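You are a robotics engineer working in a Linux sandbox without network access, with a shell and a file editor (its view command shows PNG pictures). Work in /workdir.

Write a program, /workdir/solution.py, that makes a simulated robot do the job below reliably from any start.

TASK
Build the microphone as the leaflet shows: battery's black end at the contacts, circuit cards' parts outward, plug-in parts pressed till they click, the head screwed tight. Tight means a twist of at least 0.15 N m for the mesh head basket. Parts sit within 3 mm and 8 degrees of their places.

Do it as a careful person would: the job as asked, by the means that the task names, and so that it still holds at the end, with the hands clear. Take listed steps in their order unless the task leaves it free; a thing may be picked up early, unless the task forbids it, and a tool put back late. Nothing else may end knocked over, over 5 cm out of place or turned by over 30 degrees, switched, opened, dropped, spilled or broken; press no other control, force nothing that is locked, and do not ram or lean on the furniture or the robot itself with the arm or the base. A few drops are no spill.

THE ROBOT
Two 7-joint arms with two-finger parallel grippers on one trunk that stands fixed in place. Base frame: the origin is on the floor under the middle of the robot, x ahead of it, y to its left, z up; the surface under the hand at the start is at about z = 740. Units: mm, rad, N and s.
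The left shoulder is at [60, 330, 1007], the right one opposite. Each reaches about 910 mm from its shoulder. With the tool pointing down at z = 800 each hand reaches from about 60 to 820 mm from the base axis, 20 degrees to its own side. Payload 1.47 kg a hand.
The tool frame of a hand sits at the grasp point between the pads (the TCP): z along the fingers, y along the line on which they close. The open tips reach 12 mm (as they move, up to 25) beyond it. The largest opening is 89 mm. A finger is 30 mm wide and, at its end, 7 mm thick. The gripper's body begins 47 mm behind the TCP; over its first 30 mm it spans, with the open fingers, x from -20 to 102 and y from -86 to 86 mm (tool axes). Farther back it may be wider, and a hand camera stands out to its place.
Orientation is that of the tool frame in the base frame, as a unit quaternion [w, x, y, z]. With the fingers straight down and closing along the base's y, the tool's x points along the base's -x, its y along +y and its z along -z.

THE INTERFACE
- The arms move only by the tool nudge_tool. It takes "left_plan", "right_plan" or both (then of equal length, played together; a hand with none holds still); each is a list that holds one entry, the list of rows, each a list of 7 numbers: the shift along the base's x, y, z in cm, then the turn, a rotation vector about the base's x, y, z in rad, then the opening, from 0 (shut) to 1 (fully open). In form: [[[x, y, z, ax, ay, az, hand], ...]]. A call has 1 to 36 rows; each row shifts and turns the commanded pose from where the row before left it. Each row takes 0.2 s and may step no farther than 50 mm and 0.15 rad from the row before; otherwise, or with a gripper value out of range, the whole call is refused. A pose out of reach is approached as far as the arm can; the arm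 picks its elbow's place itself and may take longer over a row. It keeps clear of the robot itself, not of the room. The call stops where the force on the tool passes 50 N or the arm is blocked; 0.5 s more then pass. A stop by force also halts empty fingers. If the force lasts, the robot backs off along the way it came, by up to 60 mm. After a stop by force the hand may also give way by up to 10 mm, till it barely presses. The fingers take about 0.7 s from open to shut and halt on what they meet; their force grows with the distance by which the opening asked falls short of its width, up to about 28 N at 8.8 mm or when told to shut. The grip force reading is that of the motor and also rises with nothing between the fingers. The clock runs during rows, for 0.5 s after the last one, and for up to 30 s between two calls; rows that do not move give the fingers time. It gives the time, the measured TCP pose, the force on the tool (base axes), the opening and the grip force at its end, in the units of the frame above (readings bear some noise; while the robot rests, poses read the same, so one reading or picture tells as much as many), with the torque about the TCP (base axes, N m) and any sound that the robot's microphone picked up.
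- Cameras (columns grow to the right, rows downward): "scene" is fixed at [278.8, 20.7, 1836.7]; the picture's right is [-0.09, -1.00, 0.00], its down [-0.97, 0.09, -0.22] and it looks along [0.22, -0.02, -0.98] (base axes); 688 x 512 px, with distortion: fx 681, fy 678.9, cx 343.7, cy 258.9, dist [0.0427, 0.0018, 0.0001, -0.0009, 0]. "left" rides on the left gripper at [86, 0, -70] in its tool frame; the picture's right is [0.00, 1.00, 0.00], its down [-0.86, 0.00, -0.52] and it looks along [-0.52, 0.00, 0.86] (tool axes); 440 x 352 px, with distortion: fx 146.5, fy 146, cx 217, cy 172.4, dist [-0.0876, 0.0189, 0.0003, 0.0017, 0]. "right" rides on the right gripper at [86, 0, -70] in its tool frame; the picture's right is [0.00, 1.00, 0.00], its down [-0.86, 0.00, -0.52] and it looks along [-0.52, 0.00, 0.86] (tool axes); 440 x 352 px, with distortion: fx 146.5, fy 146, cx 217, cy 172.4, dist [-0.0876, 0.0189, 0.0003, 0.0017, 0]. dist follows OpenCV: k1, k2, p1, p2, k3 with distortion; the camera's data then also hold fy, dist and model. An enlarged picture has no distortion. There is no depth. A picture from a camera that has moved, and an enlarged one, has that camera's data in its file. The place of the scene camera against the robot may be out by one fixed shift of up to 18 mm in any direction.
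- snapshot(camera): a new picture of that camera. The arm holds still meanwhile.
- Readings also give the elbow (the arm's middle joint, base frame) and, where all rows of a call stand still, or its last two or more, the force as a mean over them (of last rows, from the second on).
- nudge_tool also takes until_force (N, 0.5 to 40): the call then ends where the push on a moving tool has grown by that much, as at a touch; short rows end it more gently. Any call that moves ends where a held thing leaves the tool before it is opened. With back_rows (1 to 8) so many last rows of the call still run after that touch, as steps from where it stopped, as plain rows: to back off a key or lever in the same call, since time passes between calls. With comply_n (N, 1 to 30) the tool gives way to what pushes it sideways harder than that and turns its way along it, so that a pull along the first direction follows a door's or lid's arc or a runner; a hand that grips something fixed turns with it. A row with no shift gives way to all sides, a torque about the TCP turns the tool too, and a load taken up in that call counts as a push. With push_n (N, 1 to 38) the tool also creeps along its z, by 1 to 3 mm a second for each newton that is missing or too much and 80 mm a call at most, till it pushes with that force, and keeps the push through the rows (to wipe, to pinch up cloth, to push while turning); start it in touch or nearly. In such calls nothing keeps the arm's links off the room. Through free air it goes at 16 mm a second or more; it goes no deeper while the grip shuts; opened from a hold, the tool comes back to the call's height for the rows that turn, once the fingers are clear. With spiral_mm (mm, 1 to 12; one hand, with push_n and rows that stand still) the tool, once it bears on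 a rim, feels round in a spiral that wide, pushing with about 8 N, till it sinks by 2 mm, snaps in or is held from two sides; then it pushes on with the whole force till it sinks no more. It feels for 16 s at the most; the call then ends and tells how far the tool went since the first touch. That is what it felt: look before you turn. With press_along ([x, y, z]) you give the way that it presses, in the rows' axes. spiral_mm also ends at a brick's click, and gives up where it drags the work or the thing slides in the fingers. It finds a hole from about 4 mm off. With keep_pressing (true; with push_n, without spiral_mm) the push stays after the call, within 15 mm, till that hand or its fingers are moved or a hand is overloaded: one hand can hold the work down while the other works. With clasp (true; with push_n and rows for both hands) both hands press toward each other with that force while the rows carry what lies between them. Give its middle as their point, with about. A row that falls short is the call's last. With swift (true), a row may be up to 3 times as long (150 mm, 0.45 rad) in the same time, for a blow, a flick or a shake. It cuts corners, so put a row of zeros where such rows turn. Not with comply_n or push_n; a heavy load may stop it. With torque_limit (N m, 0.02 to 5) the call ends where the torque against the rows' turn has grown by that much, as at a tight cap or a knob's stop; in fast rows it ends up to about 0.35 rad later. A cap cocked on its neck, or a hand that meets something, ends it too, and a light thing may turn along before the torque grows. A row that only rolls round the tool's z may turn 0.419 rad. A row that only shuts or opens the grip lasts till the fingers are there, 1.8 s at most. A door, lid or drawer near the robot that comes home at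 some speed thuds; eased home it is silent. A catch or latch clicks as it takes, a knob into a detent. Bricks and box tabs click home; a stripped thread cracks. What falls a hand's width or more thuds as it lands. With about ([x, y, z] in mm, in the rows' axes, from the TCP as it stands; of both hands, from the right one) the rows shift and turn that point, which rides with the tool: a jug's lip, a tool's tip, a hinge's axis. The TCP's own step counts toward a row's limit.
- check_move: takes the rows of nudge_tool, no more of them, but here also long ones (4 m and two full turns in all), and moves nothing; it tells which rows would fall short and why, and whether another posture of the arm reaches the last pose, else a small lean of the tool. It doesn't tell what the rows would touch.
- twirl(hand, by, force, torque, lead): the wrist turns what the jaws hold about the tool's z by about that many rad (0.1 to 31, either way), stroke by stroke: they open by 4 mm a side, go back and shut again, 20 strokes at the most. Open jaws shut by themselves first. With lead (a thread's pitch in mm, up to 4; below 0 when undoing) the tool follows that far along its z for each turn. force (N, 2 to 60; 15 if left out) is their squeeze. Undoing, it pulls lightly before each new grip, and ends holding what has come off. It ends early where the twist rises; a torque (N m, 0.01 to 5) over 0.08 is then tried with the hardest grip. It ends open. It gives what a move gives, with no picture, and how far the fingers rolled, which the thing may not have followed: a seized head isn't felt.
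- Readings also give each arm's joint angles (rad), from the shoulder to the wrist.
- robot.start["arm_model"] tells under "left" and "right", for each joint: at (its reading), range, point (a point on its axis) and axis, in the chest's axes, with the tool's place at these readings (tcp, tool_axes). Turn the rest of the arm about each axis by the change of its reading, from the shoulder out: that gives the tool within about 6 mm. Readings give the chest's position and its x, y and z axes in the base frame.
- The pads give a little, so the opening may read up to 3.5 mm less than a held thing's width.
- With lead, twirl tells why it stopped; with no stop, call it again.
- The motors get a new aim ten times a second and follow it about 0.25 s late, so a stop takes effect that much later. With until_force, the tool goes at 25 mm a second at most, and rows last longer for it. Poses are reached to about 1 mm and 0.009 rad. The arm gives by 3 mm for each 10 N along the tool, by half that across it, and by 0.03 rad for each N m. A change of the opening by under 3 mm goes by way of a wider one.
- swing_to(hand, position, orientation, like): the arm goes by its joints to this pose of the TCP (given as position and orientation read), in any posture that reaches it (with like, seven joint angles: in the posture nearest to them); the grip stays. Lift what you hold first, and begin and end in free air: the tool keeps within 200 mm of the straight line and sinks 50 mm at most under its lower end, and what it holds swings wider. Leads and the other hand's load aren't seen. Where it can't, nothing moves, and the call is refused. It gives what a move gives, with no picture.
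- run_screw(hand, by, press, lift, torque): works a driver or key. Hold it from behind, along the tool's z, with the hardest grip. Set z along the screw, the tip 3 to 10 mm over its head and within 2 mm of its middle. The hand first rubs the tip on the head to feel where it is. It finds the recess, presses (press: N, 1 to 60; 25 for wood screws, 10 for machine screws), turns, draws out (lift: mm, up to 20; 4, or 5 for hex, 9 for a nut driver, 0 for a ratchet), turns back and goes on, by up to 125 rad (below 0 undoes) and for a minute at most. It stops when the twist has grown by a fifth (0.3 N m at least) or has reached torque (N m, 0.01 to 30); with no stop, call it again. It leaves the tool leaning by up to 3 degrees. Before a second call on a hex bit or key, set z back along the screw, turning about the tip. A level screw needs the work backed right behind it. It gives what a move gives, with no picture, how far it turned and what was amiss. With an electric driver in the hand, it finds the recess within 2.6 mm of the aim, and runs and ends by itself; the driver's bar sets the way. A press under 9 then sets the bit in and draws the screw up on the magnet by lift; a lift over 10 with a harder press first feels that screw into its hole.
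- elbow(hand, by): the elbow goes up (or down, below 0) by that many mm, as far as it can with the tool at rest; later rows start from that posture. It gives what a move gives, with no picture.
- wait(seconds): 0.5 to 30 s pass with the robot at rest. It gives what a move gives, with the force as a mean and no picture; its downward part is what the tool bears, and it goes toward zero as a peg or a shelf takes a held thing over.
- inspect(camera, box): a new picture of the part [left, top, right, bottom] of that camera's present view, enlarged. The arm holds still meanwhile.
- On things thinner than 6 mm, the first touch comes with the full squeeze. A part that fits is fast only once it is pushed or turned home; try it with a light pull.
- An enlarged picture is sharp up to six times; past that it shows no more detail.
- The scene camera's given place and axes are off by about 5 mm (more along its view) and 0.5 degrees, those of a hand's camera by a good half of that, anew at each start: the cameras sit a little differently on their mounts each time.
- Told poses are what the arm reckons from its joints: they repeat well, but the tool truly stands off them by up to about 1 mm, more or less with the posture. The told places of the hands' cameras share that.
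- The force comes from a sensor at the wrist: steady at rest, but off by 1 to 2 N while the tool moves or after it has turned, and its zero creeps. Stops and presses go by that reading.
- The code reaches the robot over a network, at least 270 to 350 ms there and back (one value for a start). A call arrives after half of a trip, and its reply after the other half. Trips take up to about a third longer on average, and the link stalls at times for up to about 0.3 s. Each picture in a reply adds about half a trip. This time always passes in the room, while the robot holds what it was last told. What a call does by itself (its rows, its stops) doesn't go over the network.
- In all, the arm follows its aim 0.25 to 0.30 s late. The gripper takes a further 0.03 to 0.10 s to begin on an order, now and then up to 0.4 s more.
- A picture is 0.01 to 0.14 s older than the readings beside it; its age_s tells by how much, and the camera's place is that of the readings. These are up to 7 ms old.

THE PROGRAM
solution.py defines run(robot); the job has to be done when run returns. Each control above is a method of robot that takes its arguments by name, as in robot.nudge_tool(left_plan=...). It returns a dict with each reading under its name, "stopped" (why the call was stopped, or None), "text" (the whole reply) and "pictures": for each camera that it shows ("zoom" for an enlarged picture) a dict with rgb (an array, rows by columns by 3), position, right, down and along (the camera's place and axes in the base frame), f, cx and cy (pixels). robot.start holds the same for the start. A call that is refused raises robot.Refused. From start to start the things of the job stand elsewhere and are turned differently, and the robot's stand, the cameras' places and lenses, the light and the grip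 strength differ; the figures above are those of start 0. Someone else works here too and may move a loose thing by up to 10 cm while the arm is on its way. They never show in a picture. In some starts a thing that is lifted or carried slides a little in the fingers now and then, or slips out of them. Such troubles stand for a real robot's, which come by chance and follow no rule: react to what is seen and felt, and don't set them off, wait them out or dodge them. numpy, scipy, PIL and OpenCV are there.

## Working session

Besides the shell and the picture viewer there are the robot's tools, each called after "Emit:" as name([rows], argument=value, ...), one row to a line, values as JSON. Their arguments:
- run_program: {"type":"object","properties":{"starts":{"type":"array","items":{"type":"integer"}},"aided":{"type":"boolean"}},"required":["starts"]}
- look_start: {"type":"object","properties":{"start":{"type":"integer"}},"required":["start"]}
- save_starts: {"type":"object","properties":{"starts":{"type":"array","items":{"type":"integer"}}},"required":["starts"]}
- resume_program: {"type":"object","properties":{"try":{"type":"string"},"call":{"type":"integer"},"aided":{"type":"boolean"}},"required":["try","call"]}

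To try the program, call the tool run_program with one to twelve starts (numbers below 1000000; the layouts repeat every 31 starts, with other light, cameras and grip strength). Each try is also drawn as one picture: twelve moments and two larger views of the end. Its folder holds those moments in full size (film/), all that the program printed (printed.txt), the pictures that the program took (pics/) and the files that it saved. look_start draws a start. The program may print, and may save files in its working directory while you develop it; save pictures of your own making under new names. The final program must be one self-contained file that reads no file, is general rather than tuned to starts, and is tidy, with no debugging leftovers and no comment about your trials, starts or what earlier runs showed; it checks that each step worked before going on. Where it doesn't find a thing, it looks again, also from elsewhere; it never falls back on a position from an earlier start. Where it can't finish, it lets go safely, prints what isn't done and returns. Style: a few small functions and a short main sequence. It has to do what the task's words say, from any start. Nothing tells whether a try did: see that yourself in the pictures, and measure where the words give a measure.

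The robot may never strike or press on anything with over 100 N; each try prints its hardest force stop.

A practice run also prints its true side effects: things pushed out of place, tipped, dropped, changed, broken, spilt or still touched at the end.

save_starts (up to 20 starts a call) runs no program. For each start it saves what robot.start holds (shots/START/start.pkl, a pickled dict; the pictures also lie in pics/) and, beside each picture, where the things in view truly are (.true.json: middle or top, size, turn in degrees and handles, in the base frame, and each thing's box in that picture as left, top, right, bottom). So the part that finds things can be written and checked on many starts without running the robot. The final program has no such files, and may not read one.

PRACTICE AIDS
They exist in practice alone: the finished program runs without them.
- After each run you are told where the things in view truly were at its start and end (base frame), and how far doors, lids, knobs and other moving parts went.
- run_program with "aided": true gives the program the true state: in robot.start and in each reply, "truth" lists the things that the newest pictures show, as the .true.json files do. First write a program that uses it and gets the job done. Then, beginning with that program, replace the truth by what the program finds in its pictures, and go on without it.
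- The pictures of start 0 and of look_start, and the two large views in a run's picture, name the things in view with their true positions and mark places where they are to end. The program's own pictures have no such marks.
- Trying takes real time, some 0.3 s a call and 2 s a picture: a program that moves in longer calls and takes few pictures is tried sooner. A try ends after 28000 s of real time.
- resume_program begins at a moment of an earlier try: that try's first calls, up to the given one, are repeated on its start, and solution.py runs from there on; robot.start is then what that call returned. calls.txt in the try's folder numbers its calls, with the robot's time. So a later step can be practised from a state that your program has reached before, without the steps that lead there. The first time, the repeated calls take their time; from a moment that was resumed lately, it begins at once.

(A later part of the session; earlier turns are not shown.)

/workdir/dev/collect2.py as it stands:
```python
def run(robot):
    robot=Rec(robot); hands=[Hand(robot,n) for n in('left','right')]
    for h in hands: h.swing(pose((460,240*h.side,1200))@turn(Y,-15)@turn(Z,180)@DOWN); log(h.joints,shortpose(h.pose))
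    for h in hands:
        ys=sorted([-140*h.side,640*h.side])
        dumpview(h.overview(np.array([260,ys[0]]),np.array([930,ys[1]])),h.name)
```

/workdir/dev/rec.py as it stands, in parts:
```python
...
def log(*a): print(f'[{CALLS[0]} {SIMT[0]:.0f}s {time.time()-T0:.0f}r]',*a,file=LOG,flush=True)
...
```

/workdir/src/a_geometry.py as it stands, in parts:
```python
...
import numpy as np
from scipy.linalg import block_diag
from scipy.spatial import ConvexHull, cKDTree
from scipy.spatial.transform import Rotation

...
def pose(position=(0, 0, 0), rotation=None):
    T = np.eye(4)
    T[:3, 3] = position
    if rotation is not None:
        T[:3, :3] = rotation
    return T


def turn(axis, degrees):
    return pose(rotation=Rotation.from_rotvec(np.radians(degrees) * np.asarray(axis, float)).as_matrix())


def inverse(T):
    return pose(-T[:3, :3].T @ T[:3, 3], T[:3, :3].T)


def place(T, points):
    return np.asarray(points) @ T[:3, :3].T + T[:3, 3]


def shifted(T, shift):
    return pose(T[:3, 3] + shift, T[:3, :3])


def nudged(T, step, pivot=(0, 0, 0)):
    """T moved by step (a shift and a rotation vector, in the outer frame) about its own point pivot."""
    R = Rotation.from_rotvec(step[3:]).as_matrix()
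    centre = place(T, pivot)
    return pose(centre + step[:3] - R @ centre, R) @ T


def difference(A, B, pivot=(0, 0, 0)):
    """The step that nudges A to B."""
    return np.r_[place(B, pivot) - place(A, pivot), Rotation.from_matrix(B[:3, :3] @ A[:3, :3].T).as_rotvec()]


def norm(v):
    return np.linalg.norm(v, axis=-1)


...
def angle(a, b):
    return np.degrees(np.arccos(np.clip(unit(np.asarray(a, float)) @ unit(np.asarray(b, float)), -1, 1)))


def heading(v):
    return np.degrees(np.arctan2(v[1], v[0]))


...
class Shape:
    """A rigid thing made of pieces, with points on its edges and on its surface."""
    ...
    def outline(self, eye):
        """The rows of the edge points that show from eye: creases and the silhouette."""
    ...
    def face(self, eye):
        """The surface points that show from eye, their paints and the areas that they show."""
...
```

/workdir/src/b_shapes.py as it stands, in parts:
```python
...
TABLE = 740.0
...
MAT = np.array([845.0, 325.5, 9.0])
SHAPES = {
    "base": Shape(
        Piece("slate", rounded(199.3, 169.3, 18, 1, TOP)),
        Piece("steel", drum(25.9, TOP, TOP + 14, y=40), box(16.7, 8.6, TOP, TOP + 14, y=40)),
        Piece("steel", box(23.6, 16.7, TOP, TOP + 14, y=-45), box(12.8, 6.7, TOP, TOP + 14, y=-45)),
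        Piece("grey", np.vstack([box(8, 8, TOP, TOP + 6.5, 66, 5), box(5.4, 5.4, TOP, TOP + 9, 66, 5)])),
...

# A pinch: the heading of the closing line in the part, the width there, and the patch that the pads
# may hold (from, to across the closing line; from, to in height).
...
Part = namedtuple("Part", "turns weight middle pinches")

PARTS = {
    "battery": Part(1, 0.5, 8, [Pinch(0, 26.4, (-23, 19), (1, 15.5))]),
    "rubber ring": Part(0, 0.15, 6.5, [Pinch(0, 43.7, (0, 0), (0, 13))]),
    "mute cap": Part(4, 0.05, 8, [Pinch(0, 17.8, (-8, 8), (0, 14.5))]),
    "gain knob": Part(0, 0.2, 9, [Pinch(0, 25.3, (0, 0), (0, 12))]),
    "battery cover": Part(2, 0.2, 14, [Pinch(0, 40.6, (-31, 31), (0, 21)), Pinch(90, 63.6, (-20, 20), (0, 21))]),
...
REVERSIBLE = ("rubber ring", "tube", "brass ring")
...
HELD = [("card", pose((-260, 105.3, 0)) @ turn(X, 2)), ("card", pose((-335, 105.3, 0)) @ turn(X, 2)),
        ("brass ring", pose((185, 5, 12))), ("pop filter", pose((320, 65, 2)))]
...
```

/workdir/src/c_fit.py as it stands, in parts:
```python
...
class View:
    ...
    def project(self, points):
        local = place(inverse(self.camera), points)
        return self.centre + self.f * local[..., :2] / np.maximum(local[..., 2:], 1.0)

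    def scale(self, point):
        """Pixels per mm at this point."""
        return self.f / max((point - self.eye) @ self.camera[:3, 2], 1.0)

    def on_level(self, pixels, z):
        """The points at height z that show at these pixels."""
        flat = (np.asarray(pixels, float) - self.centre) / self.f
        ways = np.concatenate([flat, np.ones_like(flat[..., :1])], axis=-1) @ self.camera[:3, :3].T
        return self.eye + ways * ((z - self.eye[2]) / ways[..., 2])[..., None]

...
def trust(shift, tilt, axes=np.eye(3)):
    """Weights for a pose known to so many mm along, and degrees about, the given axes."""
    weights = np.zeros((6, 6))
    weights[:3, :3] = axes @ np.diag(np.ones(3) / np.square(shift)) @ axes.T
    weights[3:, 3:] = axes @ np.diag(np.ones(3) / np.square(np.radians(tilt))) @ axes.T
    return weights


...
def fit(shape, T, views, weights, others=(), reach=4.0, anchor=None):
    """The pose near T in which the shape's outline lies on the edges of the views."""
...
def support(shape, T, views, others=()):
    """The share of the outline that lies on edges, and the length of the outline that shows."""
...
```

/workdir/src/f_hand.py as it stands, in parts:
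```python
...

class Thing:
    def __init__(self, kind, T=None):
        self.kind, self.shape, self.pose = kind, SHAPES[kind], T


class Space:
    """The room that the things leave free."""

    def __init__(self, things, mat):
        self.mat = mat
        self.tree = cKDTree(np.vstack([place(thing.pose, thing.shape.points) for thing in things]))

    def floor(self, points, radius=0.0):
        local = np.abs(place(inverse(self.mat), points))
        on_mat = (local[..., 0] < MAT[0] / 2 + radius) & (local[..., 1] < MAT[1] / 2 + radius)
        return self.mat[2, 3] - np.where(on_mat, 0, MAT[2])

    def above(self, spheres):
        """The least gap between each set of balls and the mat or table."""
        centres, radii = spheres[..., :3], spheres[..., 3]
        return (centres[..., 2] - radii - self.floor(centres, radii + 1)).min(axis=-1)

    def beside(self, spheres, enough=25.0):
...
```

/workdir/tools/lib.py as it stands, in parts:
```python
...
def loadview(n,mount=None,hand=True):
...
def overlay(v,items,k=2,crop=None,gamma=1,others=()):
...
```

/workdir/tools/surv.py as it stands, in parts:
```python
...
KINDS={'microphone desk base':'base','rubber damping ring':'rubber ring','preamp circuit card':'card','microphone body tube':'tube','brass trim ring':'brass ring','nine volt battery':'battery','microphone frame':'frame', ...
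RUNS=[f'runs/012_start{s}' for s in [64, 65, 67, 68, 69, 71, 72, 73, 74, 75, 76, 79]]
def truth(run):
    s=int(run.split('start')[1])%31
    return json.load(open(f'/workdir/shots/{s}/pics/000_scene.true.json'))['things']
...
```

```bash
cd /workdir && python3 - <<'E'
import re
s=open('src/a_geometry.py').read()
s=s.replace("from scipy.linalg import block_diag\n","from scipy.linalg import block_diag\nfrom scipy.optimize import linprog\n")
open('src/a_geometry.py','w').write(s)
s=open('src/b_shapes.py').read()
s=s.replace('''# A pinch: the heading''','''
class Thing:
    def __init__(self, kind, T=None):
        self.kind, self.shape, self.pose = kind, SHAPES[kind], T

    @property
    def centre(self):
        return place(self.pose, self.shape.centre)

    @property
    def corners(self):
        return place(self.pose, self.shape.corners)


def floor_height(mat, points, margin=0.0):
    """The height of the mat, widened by margin, or of the table under these points."""
    local = np.abs(place(inverse(mat), points))
    on_mat = (local[..., 0] < MAT[0] / 2 + margin) & (local[..., 1] < MAT[1] / 2 + margin)
    return mat[2, 3] - np.where(on_mat, 0, MAT[2])


# A pinch: the heading''')
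s=s.replace('''PARTS = {
''','''PARTS = {
    "base": Part(1, 8.0, 12, []),
''')
open('src/b_shapes.py','w').write(s)
s=open('src/f_hand.py').read()
a=s.index('class Thing:'); b=s.index('class Space:')
s=s[:a]+s[b:]
a=s.index('    def floor(self'); b=s.index('    def above(self')
s=s[:a]+s[b:]
s=s.replace("self.floor(centres, radii + 1)","floor_height(self.mat, centres, radii + 1)")
open('src/f_hand.py','w').write(s)
E
cat > src/d_find.py <<'E'


# ---------------------------------------------------------------- finding things

# Brightness, redness and blueness of each paint against the mat's, and how widely they vary.
PAINTS = {
    "mat": ((-0.1, 0, 0), (0.35, 0.025, 0.03)),
    "table": ((0.1, 0.24, -0.15), (0.35, 0.035, 0.045)),
    "wood": ((-0.2, 0.33, -0.26), (0.4, 0.05, 0.07)),
    "paper": ((0.3, 0.16, 0.03), (0.3, 0.035, 0.045)),
    "slate": ((-0.5, 0.11, 0.1), (0.25, 0.035, 0.045)),
    "grey": ((0.1, 0.11, 0.1), (0.3, 0.035, 0.045)),
    "black": ((-0.95, 0.11, 0.06), (0.45, 0.055, 0.06)),
    "steel": ((0.2, 0.13, 0.05), (0.5, 0.04, 0.07)),
    "mesh": ((-0.5, 0.11, 0.02), (0.35, 0.06, 0.06)),
    "red": ((-0.6, 0.92, 0.02), (0.45, 0.25, 0.08)),
    "yellow": ((0.1, 0.31, -0.75), (0.35, 0.08, 0.35)),
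    "gold": ((0, 0.27, -0.55), (0.55, 0.12, 0.35)),
    "teal": ((-0.55, -0.4, 0.05), (0.45, 0.22, 0.08)),
    "green": ((-0.4, -0.2, -0.27), (0.35, 0.2, 0.1)),
    "blue": ((-0.5, -0.06, 0.44), (0.4, 0.1, 0.15)),
}
LAYER = {paint: k for k, paint in enumerate(PAINTS)}
EDGE_WORTH = 5.0  # a millimetre of edge counts as much as so many square millimetres of paint
BENCH = np.array([[-600, -225], [445, 340]])  # where parts are sought, in the mat's frame

Guess = namedtuple("Guess", "score pose share")


def tints(rgb):
    """Brightness, redness and blueness."""
    light = np.log(rgb.astype(np.float32) + 10)
    return np.stack([light[..., 1], light[..., 0] - light[..., 1], light[..., 2] - light[..., 1]], axis=-1)


def mat_tint(view):
    """The mat's tint in an overview: it is the greenest of the large, light surfaces."""
    tint = tints(cv2.blur(view.rgb, (5, 5))[::4, ::4]).reshape(-1, 3)
    tint = tint[tint[:, 0] > np.percentile(tint[:, 0], 75) - 0.8]
    return np.median(tint[np.abs(tint[:, 1] - np.percentile(tint[:, 1], 15)) < 0.04], axis=0)


class Sight:
    """What each pixel of a view tells for each paint, and for edges of eight directions."""

    def __init__(self, view, white, point):
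        self.view, scale = view, view.scale(point)
        tint = tints(cv2.GaussianBlur(view.rgb, (0, 0), 1.2)) - white
        for paint in ("mat", "table", "slate"):
            mean = np.array(PAINTS[paint][0])
            alike = norm(tint[..., 1:] - mean[1:]) < 0.04
            if alike.mean() > 0.08:
                tint[..., 0] -= np.median(tint[alike, 0]) - mean[0] - 0.1
                break
        odds = np.array([np.exp(-0.5 * norm((tint - np.float32(mean)) / np.float32(spread)) ** 2) / np.prod(spread)
                         for mean, spread in PAINTS.values()], np.float32)
        self.on_mat = odds[0] > odds[1:].max(axis=0) + 10
        paints = np.tanh(np.log((odds + 5) / (odds[0] + odds[1] + 5)) / 3)
        paints -= 0.7 * np.tanh(np.log((odds.max(axis=0) + 5) / (odds + 5)) / 6)
        edges = []
        for a in np.arange(8) * np.pi / 8:
            (x, y), c, s = view.slopes, np.cos(a), np.sin(a)
            strength = np.maximum(norm(c * x + s * y) - norm(c * y - s * x), 0) / view.faint
            clarity = cv2.blur((strength ** 2 / (strength ** 2 + 2)).astype(np.float32), (3, 3))
            edges.append(cv2.GaussianBlur(cv2.dilate(clarity, np.ones((int(scale) | 1,) * 2)), (0, 0), 0.6 * scale) - 0.35)
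        self.maps = np.concatenate([paints, edges], dtype=np.float32)
        self.free = np.ones(tint.shape[:2], np.uint8)
        self.free[[0, -1]] = self.free[:, [0, -1]] = 0
        for shape, T in view.blockers:
            self.cover(shape, T)

    def cover(self, shape, T):
        """Strikes out the pixels that a thing accounts for."""
        for piece in shape.pieces:
            corners = place(T, piece.corners)
            if np.all((corners - self.view.eye) @ self.view.camera[:3, 2] > 5):
                cv2.fillConvexPoly(self.free, cv2.convexHull(self.view.project(corners).round().astype(np.int32)), 0)

    def rate(self, shape, T, shifts=np.zeros((1, 2))):
        """How well the picture bears out a shape at T, shifted by each of these (x, y)."""
        view, eye = self.view, place(inverse(T), self.view.eye)
        points, paints, areas = shape.face(eye)
        every = len(points) // 400 + 1
        edge_points, _, normals, lengths = view.outline(shape, T)
        ways = np.round(np.arctan2(normals[:, 1], normals[:, 0]) * 8 / np.pi).astype(int) % 8
        points = np.vstack([place(T, points[::every]), edge_points])
        layers = np.r_[[LAYER[paint] for paint in paints[::every]], len(PAINTS) + ways].astype(int)
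        uv = view.project(points)
        uv = uv + np.einsum("sk,knc->snc", shifts, [view.project(points + way) - uv for way in (X, Y)])
        u, v = np.clip(uv.round(), 0, np.array(self.free.shape[::-1]) - 1).astype(int).transpose(2, 0, 1)
        return (self.maps[layers, v, u] * self.free[v, u]) @ np.r_[areas[::every] * every, EDGE_WORTH * lengths]

    def seeds(self, shape, mat, count):
        """The places on the bench where this shape's paints gather."""
        view, paints = self.view, np.unique(shape.paints)
        evidence = np.maximum(self.maps[[LAYER[paint] for paint in paints]].max(axis=0), 0) * self.free
        pixels = np.stack(np.meshgrid(*[np.arange(0, size, 4) for size in self.free.shape[::-1]]), axis=-1)
        points = view.on_level(pixels, TABLE + 5 + np.median(shape.size) / 2)
        local = place(inverse(mat), points)[..., :2]
        evidence = cv2.blur(evidence, (4, 4))[::4, ::4] * np.all((local > BENCH[0]) & (local < BENCH[1]), axis=-1)
        spread = shape.radius * view.scale(points.mean(axis=(0, 1))) / 4
        heat = cv2.GaussianBlur(evidence, (0, 0), 0.45 * spread) - 0.6 * cv2.GaussianBlur(evidence, (0, 0), 1.3 * spread)
        peaks = (heat >= cv2.dilate(heat, np.ones((int(spread) | 1,) * 2))) & (heat > 0.25 * heat.max()) & (heat > 0.02)
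        return points[peaks][np.argsort(-heat[peaks])[:count]]


def settle(kind, T, mat):
    """The pose in which a part at T comes to rest on the mat, the table or the edge between them."""
    middle = PARTS[kind].middle * Z
    for _ in range(5):
        points = place(T, np.vstack([SHAPES[kind].points, SHAPES[kind].corners]))
        arms, heights = points - place(T, middle), points[:, 2] - floor_height(mat, points, -1.0)
        low = heights < heights.min() + 0.2 * SHAPES[kind].radius
        rise, *tilt = linprog([1, 0, 0], -np.c_[np.ones(len(arms)), arms[:, 1], -arms[:, 0]][low], heights[low],
                              bounds=[(None, None), (-0.1, 0.1), (-0.1, 0.1)]).x
        T = nudged(T, np.r_[0, 0, rise, tilt, 0], middle)
    return T


@functools.cache
def rests(kind):
    """The ways in which a part can lie on a level floor, with its centre over the origin."""
    shape, turns = SHAPES[kind], PARTS[kind].turns
    rolls = range(0, 360 // turns if turns else 1, 30 if kind == "frame" else 90)
    sides = [turn(X, 90) @ turn(Z, roll) for roll in rolls] + [turn(X, 180)] * (kind not in REVERSIBLE)
    found = []
    for side in [np.eye(4)] + sides * (kind != "base"):
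        T = settle(kind, side, np.eye(4))
        if angle(T[2, :3], side[2, :3]) < 20:
            repeats = turns if side[2, 2] ** 2 > 0.5 else 1 + (kind in REVERSIBLE)
            T = shifted(T, -place(T, shape.centre) * [1, 1, 0])
            found += [turn(Z, yaw) @ T for yaw in range(0, 360 // repeats if repeats else 1, 10)]
    return found


def grid(reach, step):
    steps = np.arange(-(reach // step), reach // step + 1) * step
    return np.array(list(itertools.product(steps, steps)))


def best_shift(shape, T, sights, shifts):
    scores = sum(sight.rate(shape, T, shifts) for sight in sights)
    return Guess(scores.max(), shifted(T, [*shifts[scores.argmax()], 0]), 0)


def judge(shape, T, sights, others=()):
    share, length = support(shape, T, [sight.view for sight in sights], others)
    return Guess(sum(sight.rate(shape, T)[0] for sight in sights) + EDGE_WORTH * (share - 0.4) * length, T, share)


def rest_fit(kind, T, views, mat, others=()):
    """Fits a part that rests somewhere near T."""
    shape = SHAPES[kind]
    T = fit(shape, settle(kind, T, mat), views, trust((9, 9, 3), (5, 5, 9)), others, 8.0 if kind == "base" else 4.0)
    resting = settle(kind, T, mat)
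    step = difference(T, resting, shape.centre)
    agrees = abs(step[2]) < 2.5 and norm(step[3:]) < 0.08
    return fit(shape, T, views, trust((5, 5, 0.5), (1, 1, 5)) if agrees else trust(5, 8), others, 2.0, resting)


def search(kind, seeds, sights, mat, others=(), tries=4):
    """Guesses at a part's pose near these points, the best first."""
    shape = SHAPES[kind]
    shifts = grid(0.35 * shape.radius + 5, 1.2 * shape.step)
    rough = [best_shift(shape, shifted(T, [*seed[:2], floor_height(mat, seed)]), sights, shifts)
             for seed in seeds for T in rests(kind)]
    chosen = []
    for guess in sorted(rough, key=lambda guess: -guess.score):
        steps = [difference(guess.pose, T, shape.centre) for T in chosen]
        if len(chosen) < tries and all(norm(step[:3]) > shape.radius / 2 or norm(step[3:]) > 0.45 for step in steps):
            chosen.append(guess.pose)
    views = [sight.view for sight in sights]
    return sorted((judge(shape, rest_fit(kind, T, views, mat, others), sights, others) for T in chosen),
                  key=lambda guess: -guess.score)


def find_mat(sights):
    """The mat's pose, from overviews."""
    points = []
    for sight in sights:
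        patches = cv2.morphologyEx(sight.on_mat.astype(np.uint8), cv2.MORPH_OPEN, np.ones((15, 15)))
        _, labels, stats, _ = cv2.connectedComponentsWithStats(patches)
        large = (patches > 0) & (stats[labels, cv2.CC_STAT_AREA] > 20000)
        points.append(sight.view.on_level(np.argwhere(large)[::5, ::-1], TABLE + MAT[2]))
    middle, size, degrees = cv2.minAreaRect(np.vstack(points)[:, :2].astype(np.float32))
    if np.abs(np.sort(size)[::-1] - MAT[:2]).max() > 60:
        return None
    shape = Shape(*SHAPES["mat"].pieces, *SHAPES["holders"].pieces)
    ways = [pose((*middle, TABLE + MAT[2])) @ turn(Z, degrees + 90 * (size[0] < size[1]) + flip) for flip in (0, 180)]
    rough = max((best_shift(SHAPES["holders"], T, sights, grid(24, 3)) for T in ways), key=lambda guess: guess.score)
    return fit(shape, rough.pose, [sight.view for sight in sights], trust((9, 9, 0.1), (0.02, 0.02, 2)), reach=8.0)


def find_leaflet(sights, mat):
    guesses = [best_shift(SHAPES["leaflet"], mat @ pose((0, 260, -MAT[2])) @ turn(Z, yaw), sights, grid(170, 7))
               for yaw in range(-24, 25, 3)]
    rough = max(guesses, key=lambda guess: guess.score)
    return fit(SHAPES["leaflet"], rough.pose, [sight.view for sight in sights], trust((9, 9, 0.1), (1, 1, 3)), reach=8.0)


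def find_parts(kinds, sights, mat, known):
    """The poses of those of these parts that show in the overviews, beside the known things."""
    for sight, thing in itertools.product(sights, known):
        sight.cover(thing.shape, thing.pose)

    def guesses(kind):
        options = [(guess, sight) for sight in sights
                   for guess in search(kind, sight.seeds(SHAPES[kind], mat, 4), [sight], mat)]
        return max(options, key=lambda option: option[0].score, default=(Guess(0, None, 0), None))

    found, best = {}, {kind: guesses(kind) for kind in kinds}
    while best:
        kind = max(best, key=lambda kind: best[kind][0].score)
        guess, sight = best.pop(kind)
        if guess.score <= 0:
            break
        if judge(SHAPES[kind], guess.pose, [sight]).score < 0.8 * guess.score:
            best[kind] = guesses(kind)
        else:
            found[kind] = guess
            for sight in sights:
                sight.cover(SHAPES[kind], guess.pose)
    return found
E
cat > tools/det.py <<'E'
exec(open('/workdir/tools/surv.py').read())
LOOSE=[k for k in PARTS if k not in('card','brass ring','pop filter','base')]
def detect(run,show=None):
    t0=time.time()
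    vs=[loadview(f'{run}/{n}') for n in('left','right')]
    S=[Sight(v,mat_tint(v),np.array([600,0,749])) for v in vs]; t1=time.time()
    M=find_mat(S); L=find_leaflet(S,M); t2=time.time()
    known=[Thing('holders',M),Thing('leaflet',L)]+[Thing(k,M@T) for k,T in HELD]
    F=find_parts(['base'],S,M,known); t3=time.time()
    F.update(find_parts(LOOSE,S,M,[])); t4=time.time()
    tt=truth(run); out=[]
    for k in ['base']+LOOSE:
        t=[x for x in tt if KINDS[x['name']]==k]
        if k not in F: out.append(f'{k}:MISSING'); continue
        g=F[k]
        if not t: out.append(f'{k}:?'); continue
        e=norm(place(g.pose,SHAPES[k].centre)-t[0]['centre']); dt=angle(g.pose[:3,2],Z)
        if k in REVERSIBLE: dt=min(dt,180-dt)
        dt=dt-t[0]['tilt']; n=PARTS[k].turns; dy=0
        if n and t[0]['tilt']<45: dy=(heading(g.pose[:3,0])-t[0]['yaw']+180/n)%(360/n)-180/n
        bad=e>9 or abs(dt)>12 or abs(dy)>10
        out.append(f"{k[:7]}:{g.score:.0f}/{g.share:.2f}"+(f' BAD e{e:.0f} t{dt:.0f} y{dy:.0f}' if bad else ''))
    print(int(run.split('start')[1])%31,f'[{t1-t0:.0f} {t2-t1:.0f} {t3-t2:.0f} {t4-t3:.0f}s]',' '.join(out),flush=True)
    if show:
        items=[(x.shape,x.pose) for x in known]+[(SHAPES[k],g.pose) for k,g in F.items()]+[(SHAPES['mat'],M)]
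        ims=[overlay(v,items,1,gamma=.7)[:900] for v in vs]; cv2.imwrite(show,cv2.resize(np.hstack(ims)[...,::-1],None,fx=.8,fy=.8,interpolation=cv2.INTER_AREA))
    return S,M,F
if __name__=='__main__':
    for a in sys.argv[1:]: detect(glob.glob(f'runs/01[12]_start{a}')[0],'view/a.png')
E
export OMP_NUM_THREADS=1 OPENBLAS_NUM_THREADS=1; time python3 tools/det.py 73
```

```text
11 [3 2 3 31s] base:35887/0.72 battery:1744/0.68 BAD e6 t179 y-179 rubber :2445/0.71 mute ca:752/0.84 gain kn:1053/0.65 battery:3273/0.72 frame:3378/0.65 tube:2922/0.63 deck:3768/0.66 saddle:543/0.67 capsule:1350/0.72 basket:1424/0.41
real	0m40.112s
user	0m39.132s
sys	0m0.935s
```

View /workdir/view/a.png

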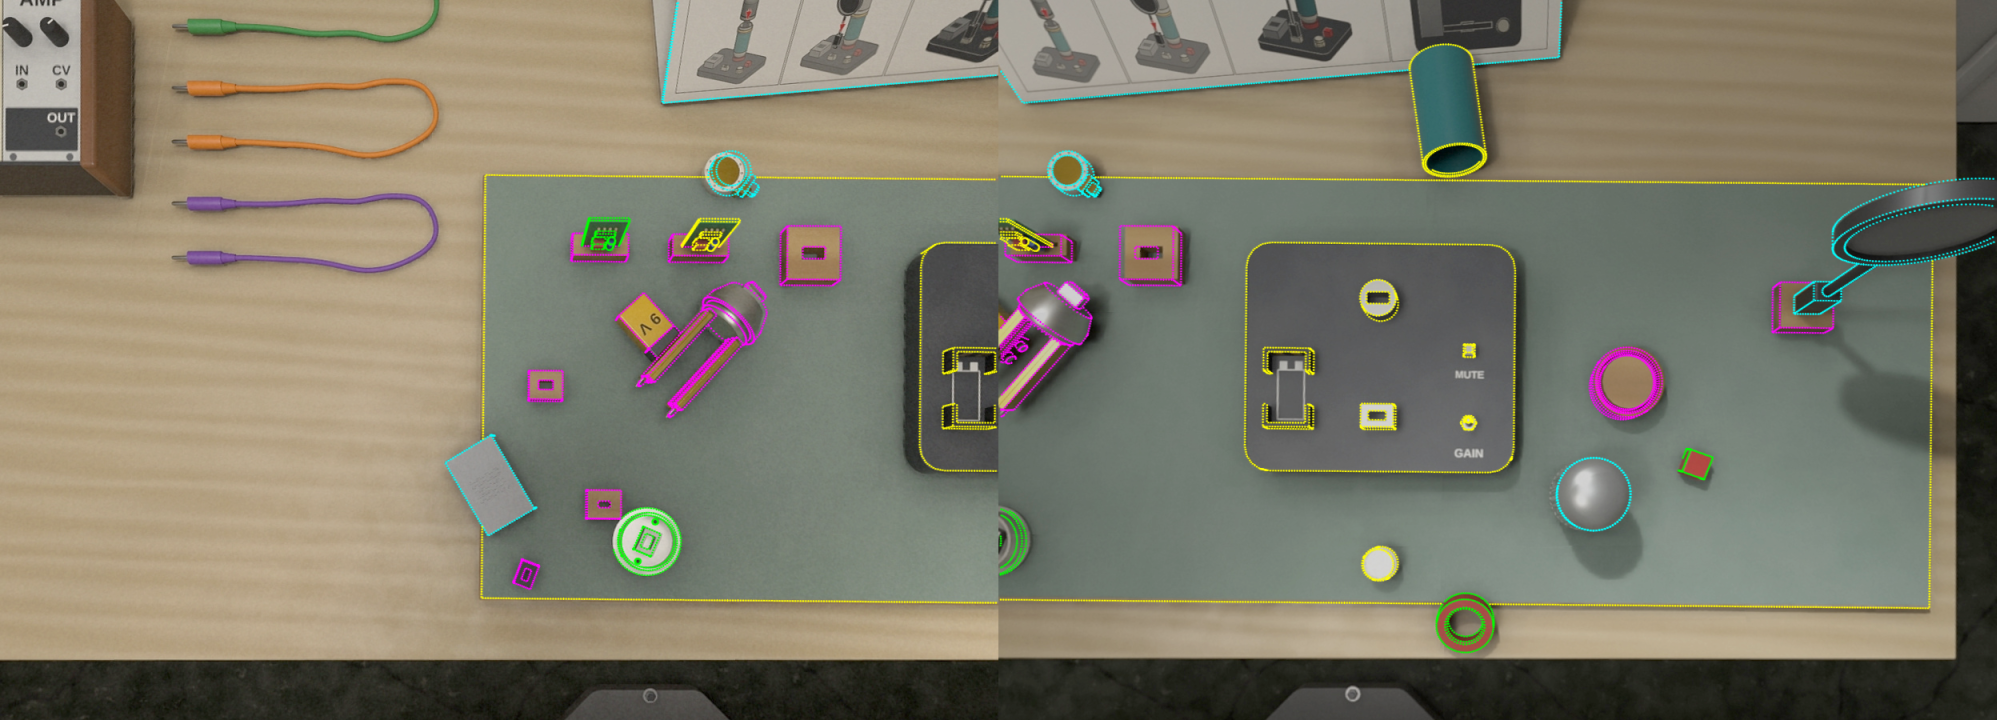

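```bash
cd /workdir && export OMP_NUM_THREADS=1 OPENBLAS_NUM_THREADS=1; sed -i "s#'view/a.png')#f'view/d{a}.png')#" tools/det.py; (python3 tools/det.py 64 65 67 68 69 71 > /tmp/d1 2>&1 & python3 tools/det.py 72 74 75 76 79 46 > /tmp/d2 2>&1; wait); cat /tmp/d1 /tmp/d2
```

```text
2 [3 2 3 38s] base:33587/0.70 battery:1627/0.60 rubber :2623/0.75 mute ca:782/0.87 gain kn:663/0.69 BAD e169 t85 y0 battery:3380/0.76 frame:2124/0.66 tube:2948/0.71 deck:4076/0.70 saddle:826/0.89 capsule:1129/0.61 basket:2660/0.50
3 [3 1 3 31s] base:32488/0.72 battery:838/0.66 BAD e5 t178 y180 rubber :2509/0.78 mute ca:704/0.82 gain kn:1012/0.66 battery:3286/0.80 frame:3225/0.70 tube:1897/0.66 deck:3758/0.80 saddle:881/0.88 capsule:1371/0.75 basket:2011/0.62
5 [3 1 3 24s] base:34450/0.73 battery:1694/0.64 BAD e7 t177 y-180 rubber :2332/0.70 mute ca:813/0.89 gain kn:719/0.60 battery:3712/0.90 frame:800/0.25 BAD e326 t101 y0 tube:4020/0.70 deck:3129/0.75 saddle:908/0.82 capsule:1250/0.69 basket:1843/0.19 BAD e488 t91 y0
6 [2 2 2 29s] base:32555/0.67 battery:1629/0.63 BAD e6 t179 y180 rubber :2402/0.67 mute ca:823/0.85 gain kn:968/0.69 battery:3121/0.67 frame:6141/0.77 tube:2511/0.49 deck:2704/0.79 BAD e7 t178 y0 saddle:803/0.69 capsule:325/0.36 BAD e8 t-13 y0 basket:179/0.16 BAD e508 t91 y0
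7 [3 1 3 25s] base:33624/0.70 BAD e10 t0 y0 battery:1892/0.69 rubber :2460/0.69 mute ca:640/0.77 gain kn:827/0.60 BAD e7 t180 y0 battery:3353/0.67 frame:2752/0.60 BAD e11 t1 y4 tube:2811/0.60 deck:4084/0.68 saddle:739/0.83 capsule:973/0.64 basket:1167/0.43 BAD e319 t91 y0
9 [3 1 3 29s] base:33736/0.74 battery:1320/0.59 BAD e4 t21 y0 rubber :2224/0.65 mute ca:853/0.86 gain kn:855/0.59 BAD e2 t179 y0 battery:3553/0.81 frame:2738/0.73 tube:3447/0.66 deck:4113/0.68 saddle:758/0.67 capsule:1380/0.68 basket:1049/0.22 BAD e159 t91 y0
10 [3 2 3 29s] base:33490/0.70 battery:MISSING rubber :2620/0.71 mute ca:703/0.71 gain kn:1049/0.71 battery:3281/0.57 frame:3217/0.68 tube:2792/0.70 deck:3665/0.64 saddle:547/0.60 BAD e3 t180 y0 capsule:632/0.74 BAD e204 t-91 y0 basket:1317/0.12 BAD e443 t90 y0
12 [3 2 3 29s] base:33731/0.73 battery:199/0.35 BAD e681 t13 y-104 rubber :2224/0.68 mute ca:809/0.89 gain kn:856/0.56 battery:3713/0.91 frame:2487/0.69 tube:3615/0.69 deck:3762/0.64 saddle:676/0.78 capsule:867/0.60 basket:1197/0.21 BAD e224 t91 y0
13 [3 1 3 26s] base:34135/0.73 battery:1879/0.74 BAD e7 t180 y179 rubber :2698/0.76 mute ca:893/0.89 gain kn:857/0.64 BAD e3 t180 y0 battery:3388/0.81 BAD e10 t0 y-0 frame:2424/0.69 tube:3287/0.62 deck:3693/0.64 saddle:723/0.82 capsule:959/0.61 basket:1901/0.46
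14 [3 2 2 32s] base:35992/0.72 battery:244/0.42 BAD e191 t90 y-41 rubber :2498/0.70 mute ca:713/0.83 gain kn:980/0.70 battery:3220/0.77 frame:2549/0.77 tube:4531/0.78 deck:4009/0.70 saddle:452/0.42 BAD e790 t90 y86 capsule:642/0.82 BAD e99 t-90 y0 basket:2624/0.49
17 [3 2 3 32s] base:29306/0.67 battery:1430/0.56 BAD e6 t149 y-178 rubber :2508/0.70 mute ca:507/0.62 gain kn:893/0.60 battery:3876/0.87 frame:3779/0.73 tube:2948/0.52 deck:3796/0.70 saddle:777/0.92 capsule:1091/0.73 basket:1416/0.21 BAD e343 t89 y0
15 [3 2 3 31s] base:33614/0.74 battery:1776/0.70 BAD e6 t168 y-180 rubber :2222/0.55 mute ca:678/0.73 gain kn:859/0.63 battery:3596/0.81 frame:2483/0.58 BAD e10 t1 y1 tube:1909/0.54 deck:3844/0.65 saddle:701/0.73 BAD e9 t-0 y0 capsule:474/0.53 basket:893/0.23 BAD e450 t3 y0
```

```bash
cd /workdir && cat > /tmp/c.py <<'E'
exec(open('/workdir/tools/surv.py').read())
rows=[]
K=sys.argv[1].split(',')
for run in RUNS:
    vs=[loadview(f'{run}/{n}') for n in('left','right')]; col=[]
    for k in K:
        t=[x for x in truth(run) if KINDS[x['name']]==k][0]; c=np.array(t['centre']); v=min(vs,key=lambda v:norm(v.eye-c))
        u=v.project(c).astype(int); P=np.pad(v.rgb,((100,100),(100,100),(0,0))); h=70 if k in('basket','frame') else 45
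        im=P[u[1]+100-h:u[1]+100+h,u[0]+100-h:u[0]+100+h]; col.append(cv2.resize((255*(im/255)**.7).astype('u1'),(160,160),interpolation=cv2.INTER_CUBIC))
    rows.append(np.vstack(col))
cv2.imwrite('view/a.png',np.hstack(rows)[...,::-1])
E
python3 /tmp/c.py "basket,battery,gain knob,capsule,saddle"
```

```text
(no output)
```

View /workdir/view/a.png

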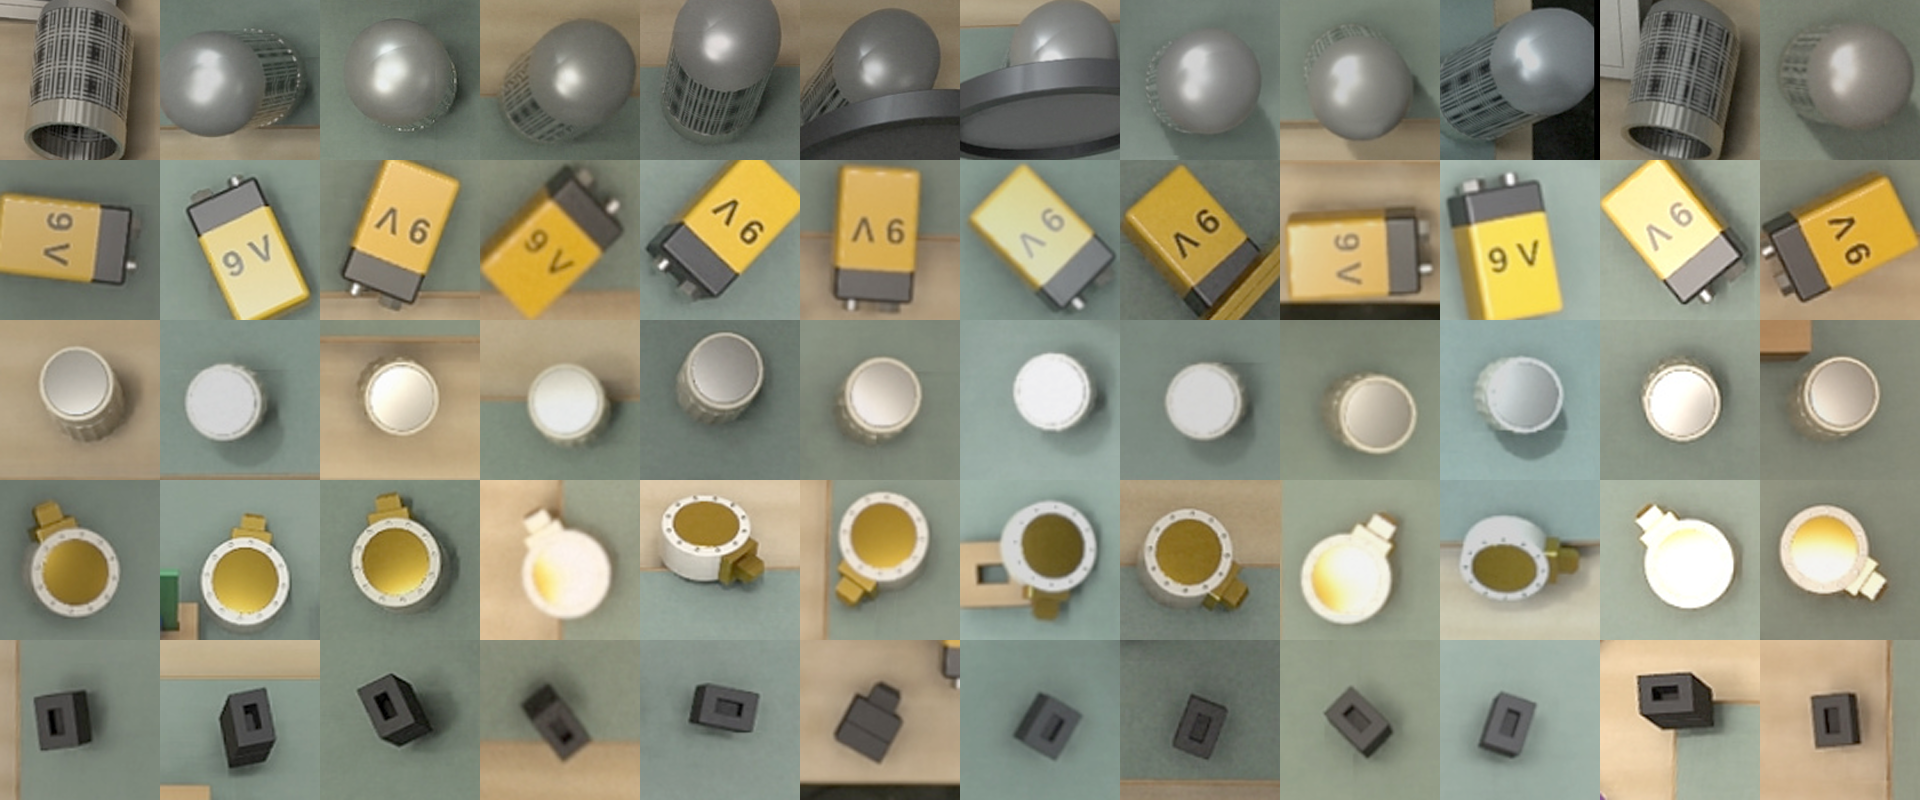

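```bash
cd /workdir && export OMP_NUM_THREADS=1 OPENBLAS_NUM_THREADS=1; python3 - <<'E'
s=open('src/d_find.py').read()
a=s.index('        odds = np.array([np.exp'); b=s.index('        edges = []')
s=s[:a]+'''        odds = np.array([paint_odds(tint, paint) for paint in PAINTS])
        grey = np.log(view.rgb.mean(axis=2, dtype=np.float32) + 10)
        weave = cv2.medianBlur(np.uint8(np.minimum(np.abs(grey - cv2.GaussianBlur(grey, (0, 0), 1.2 * scale)) * 1000, 255)),
                               int(5 * scale) | 1)
        woven = np.clip((weave / np.median(weave + 3.0) - 2.0) / 2, 0, 1).astype(np.float32)
        odds[LAYER["mesh"]] *= 0.05 + 6 * woven
        odds[:2] *= 1 - 0.98 * woven
        self.on_mat = odds[0] > odds[1:].max(axis=0) + 10
        paints = np.tanh(np.log((odds + 5) / (odds[0] + odds[1] + 5)) / 3)
        paints -= 0.7 * np.tanh(np.log((odds.max(axis=0) + 5) / (odds + 5)) / 6)
'''+s[b:]
s=s.replace('''class Sight:''','''def paint_odds(tint, paint):
    """How likely a paint is to look like this, in plain light or with some glare on it."""
    odds, plain = 0, np.array(PAINTS[paint])
    for glare, chance in GLARES.get(paint, {0: 1}).items():
        mean, spread = np.float32(plain + glare * (GLARE - plain))
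        odds += np.float32(chance / spread.prod()) * np.exp(-0.5 * np.sum(((tint - mean) / spread) ** 2, axis=-1))
    return odds


class Sight:''')
s=s.replace('''LAYER = {''','''GLARE = np.array([(0.65, 0.13, 0.03), (0.2, 0.04, 0.06)])
GLARES = {"yellow": {0: 1, 0.5: 0.5}, "gold": {0: 1, 0.5: 0.3, 1: 0.2}, "steel": {0: 1, 1: 0.3}, "black": {0: 1, 0.3: 0.3},
          "red": {0: 1, 0.4: 0.3}, "teal": {0: 1, 0.4: 0.3}}
LAYER = {''')
s=s.replace('''"mesh": ((-0.5, 0.11, 0.02), (0.35, 0.06, 0.06)),''','''"mesh": ((-0.5, 0.1, 0.01), (0.45, 0.08, 0.07)),''')
open('src/d_find.py','w').write(s)
E
cat > /tmp/m.py <<'E'
exec(open('/workdir/tools/surv.py').read())
rows=[]
for run,n,ps in [(a.split(':')[0],a.split(':')[1],a.split(':')[2].split(',')) for a in sys.argv[1:]]:
    v=loadview(f'runs/012_start{run}/{n}'); S=Sight(v,mat_tint(v),np.array([600,0,749]))
    ims=[v.rgb]+[np.repeat(np.clip((S.maps[LAYER[p]]+1.2)*110,0,255).astype('u1')[...,None],3,2) for p in ps]
    rows.append(np.hstack([cv2.resize(i[:900],None,fx=.4,fy=.4,interpolation=cv2.INTER_AREA) for i in ims]))
cv2.imwrite('view/a.png',np.vstack(rows)[...,::-1])
E
python3 /tmp/m.py 68:right:steel,mesh,black 74:left:yellow,gold,steel 79:right:steel,mesh,black
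```

```text
(no output)
```

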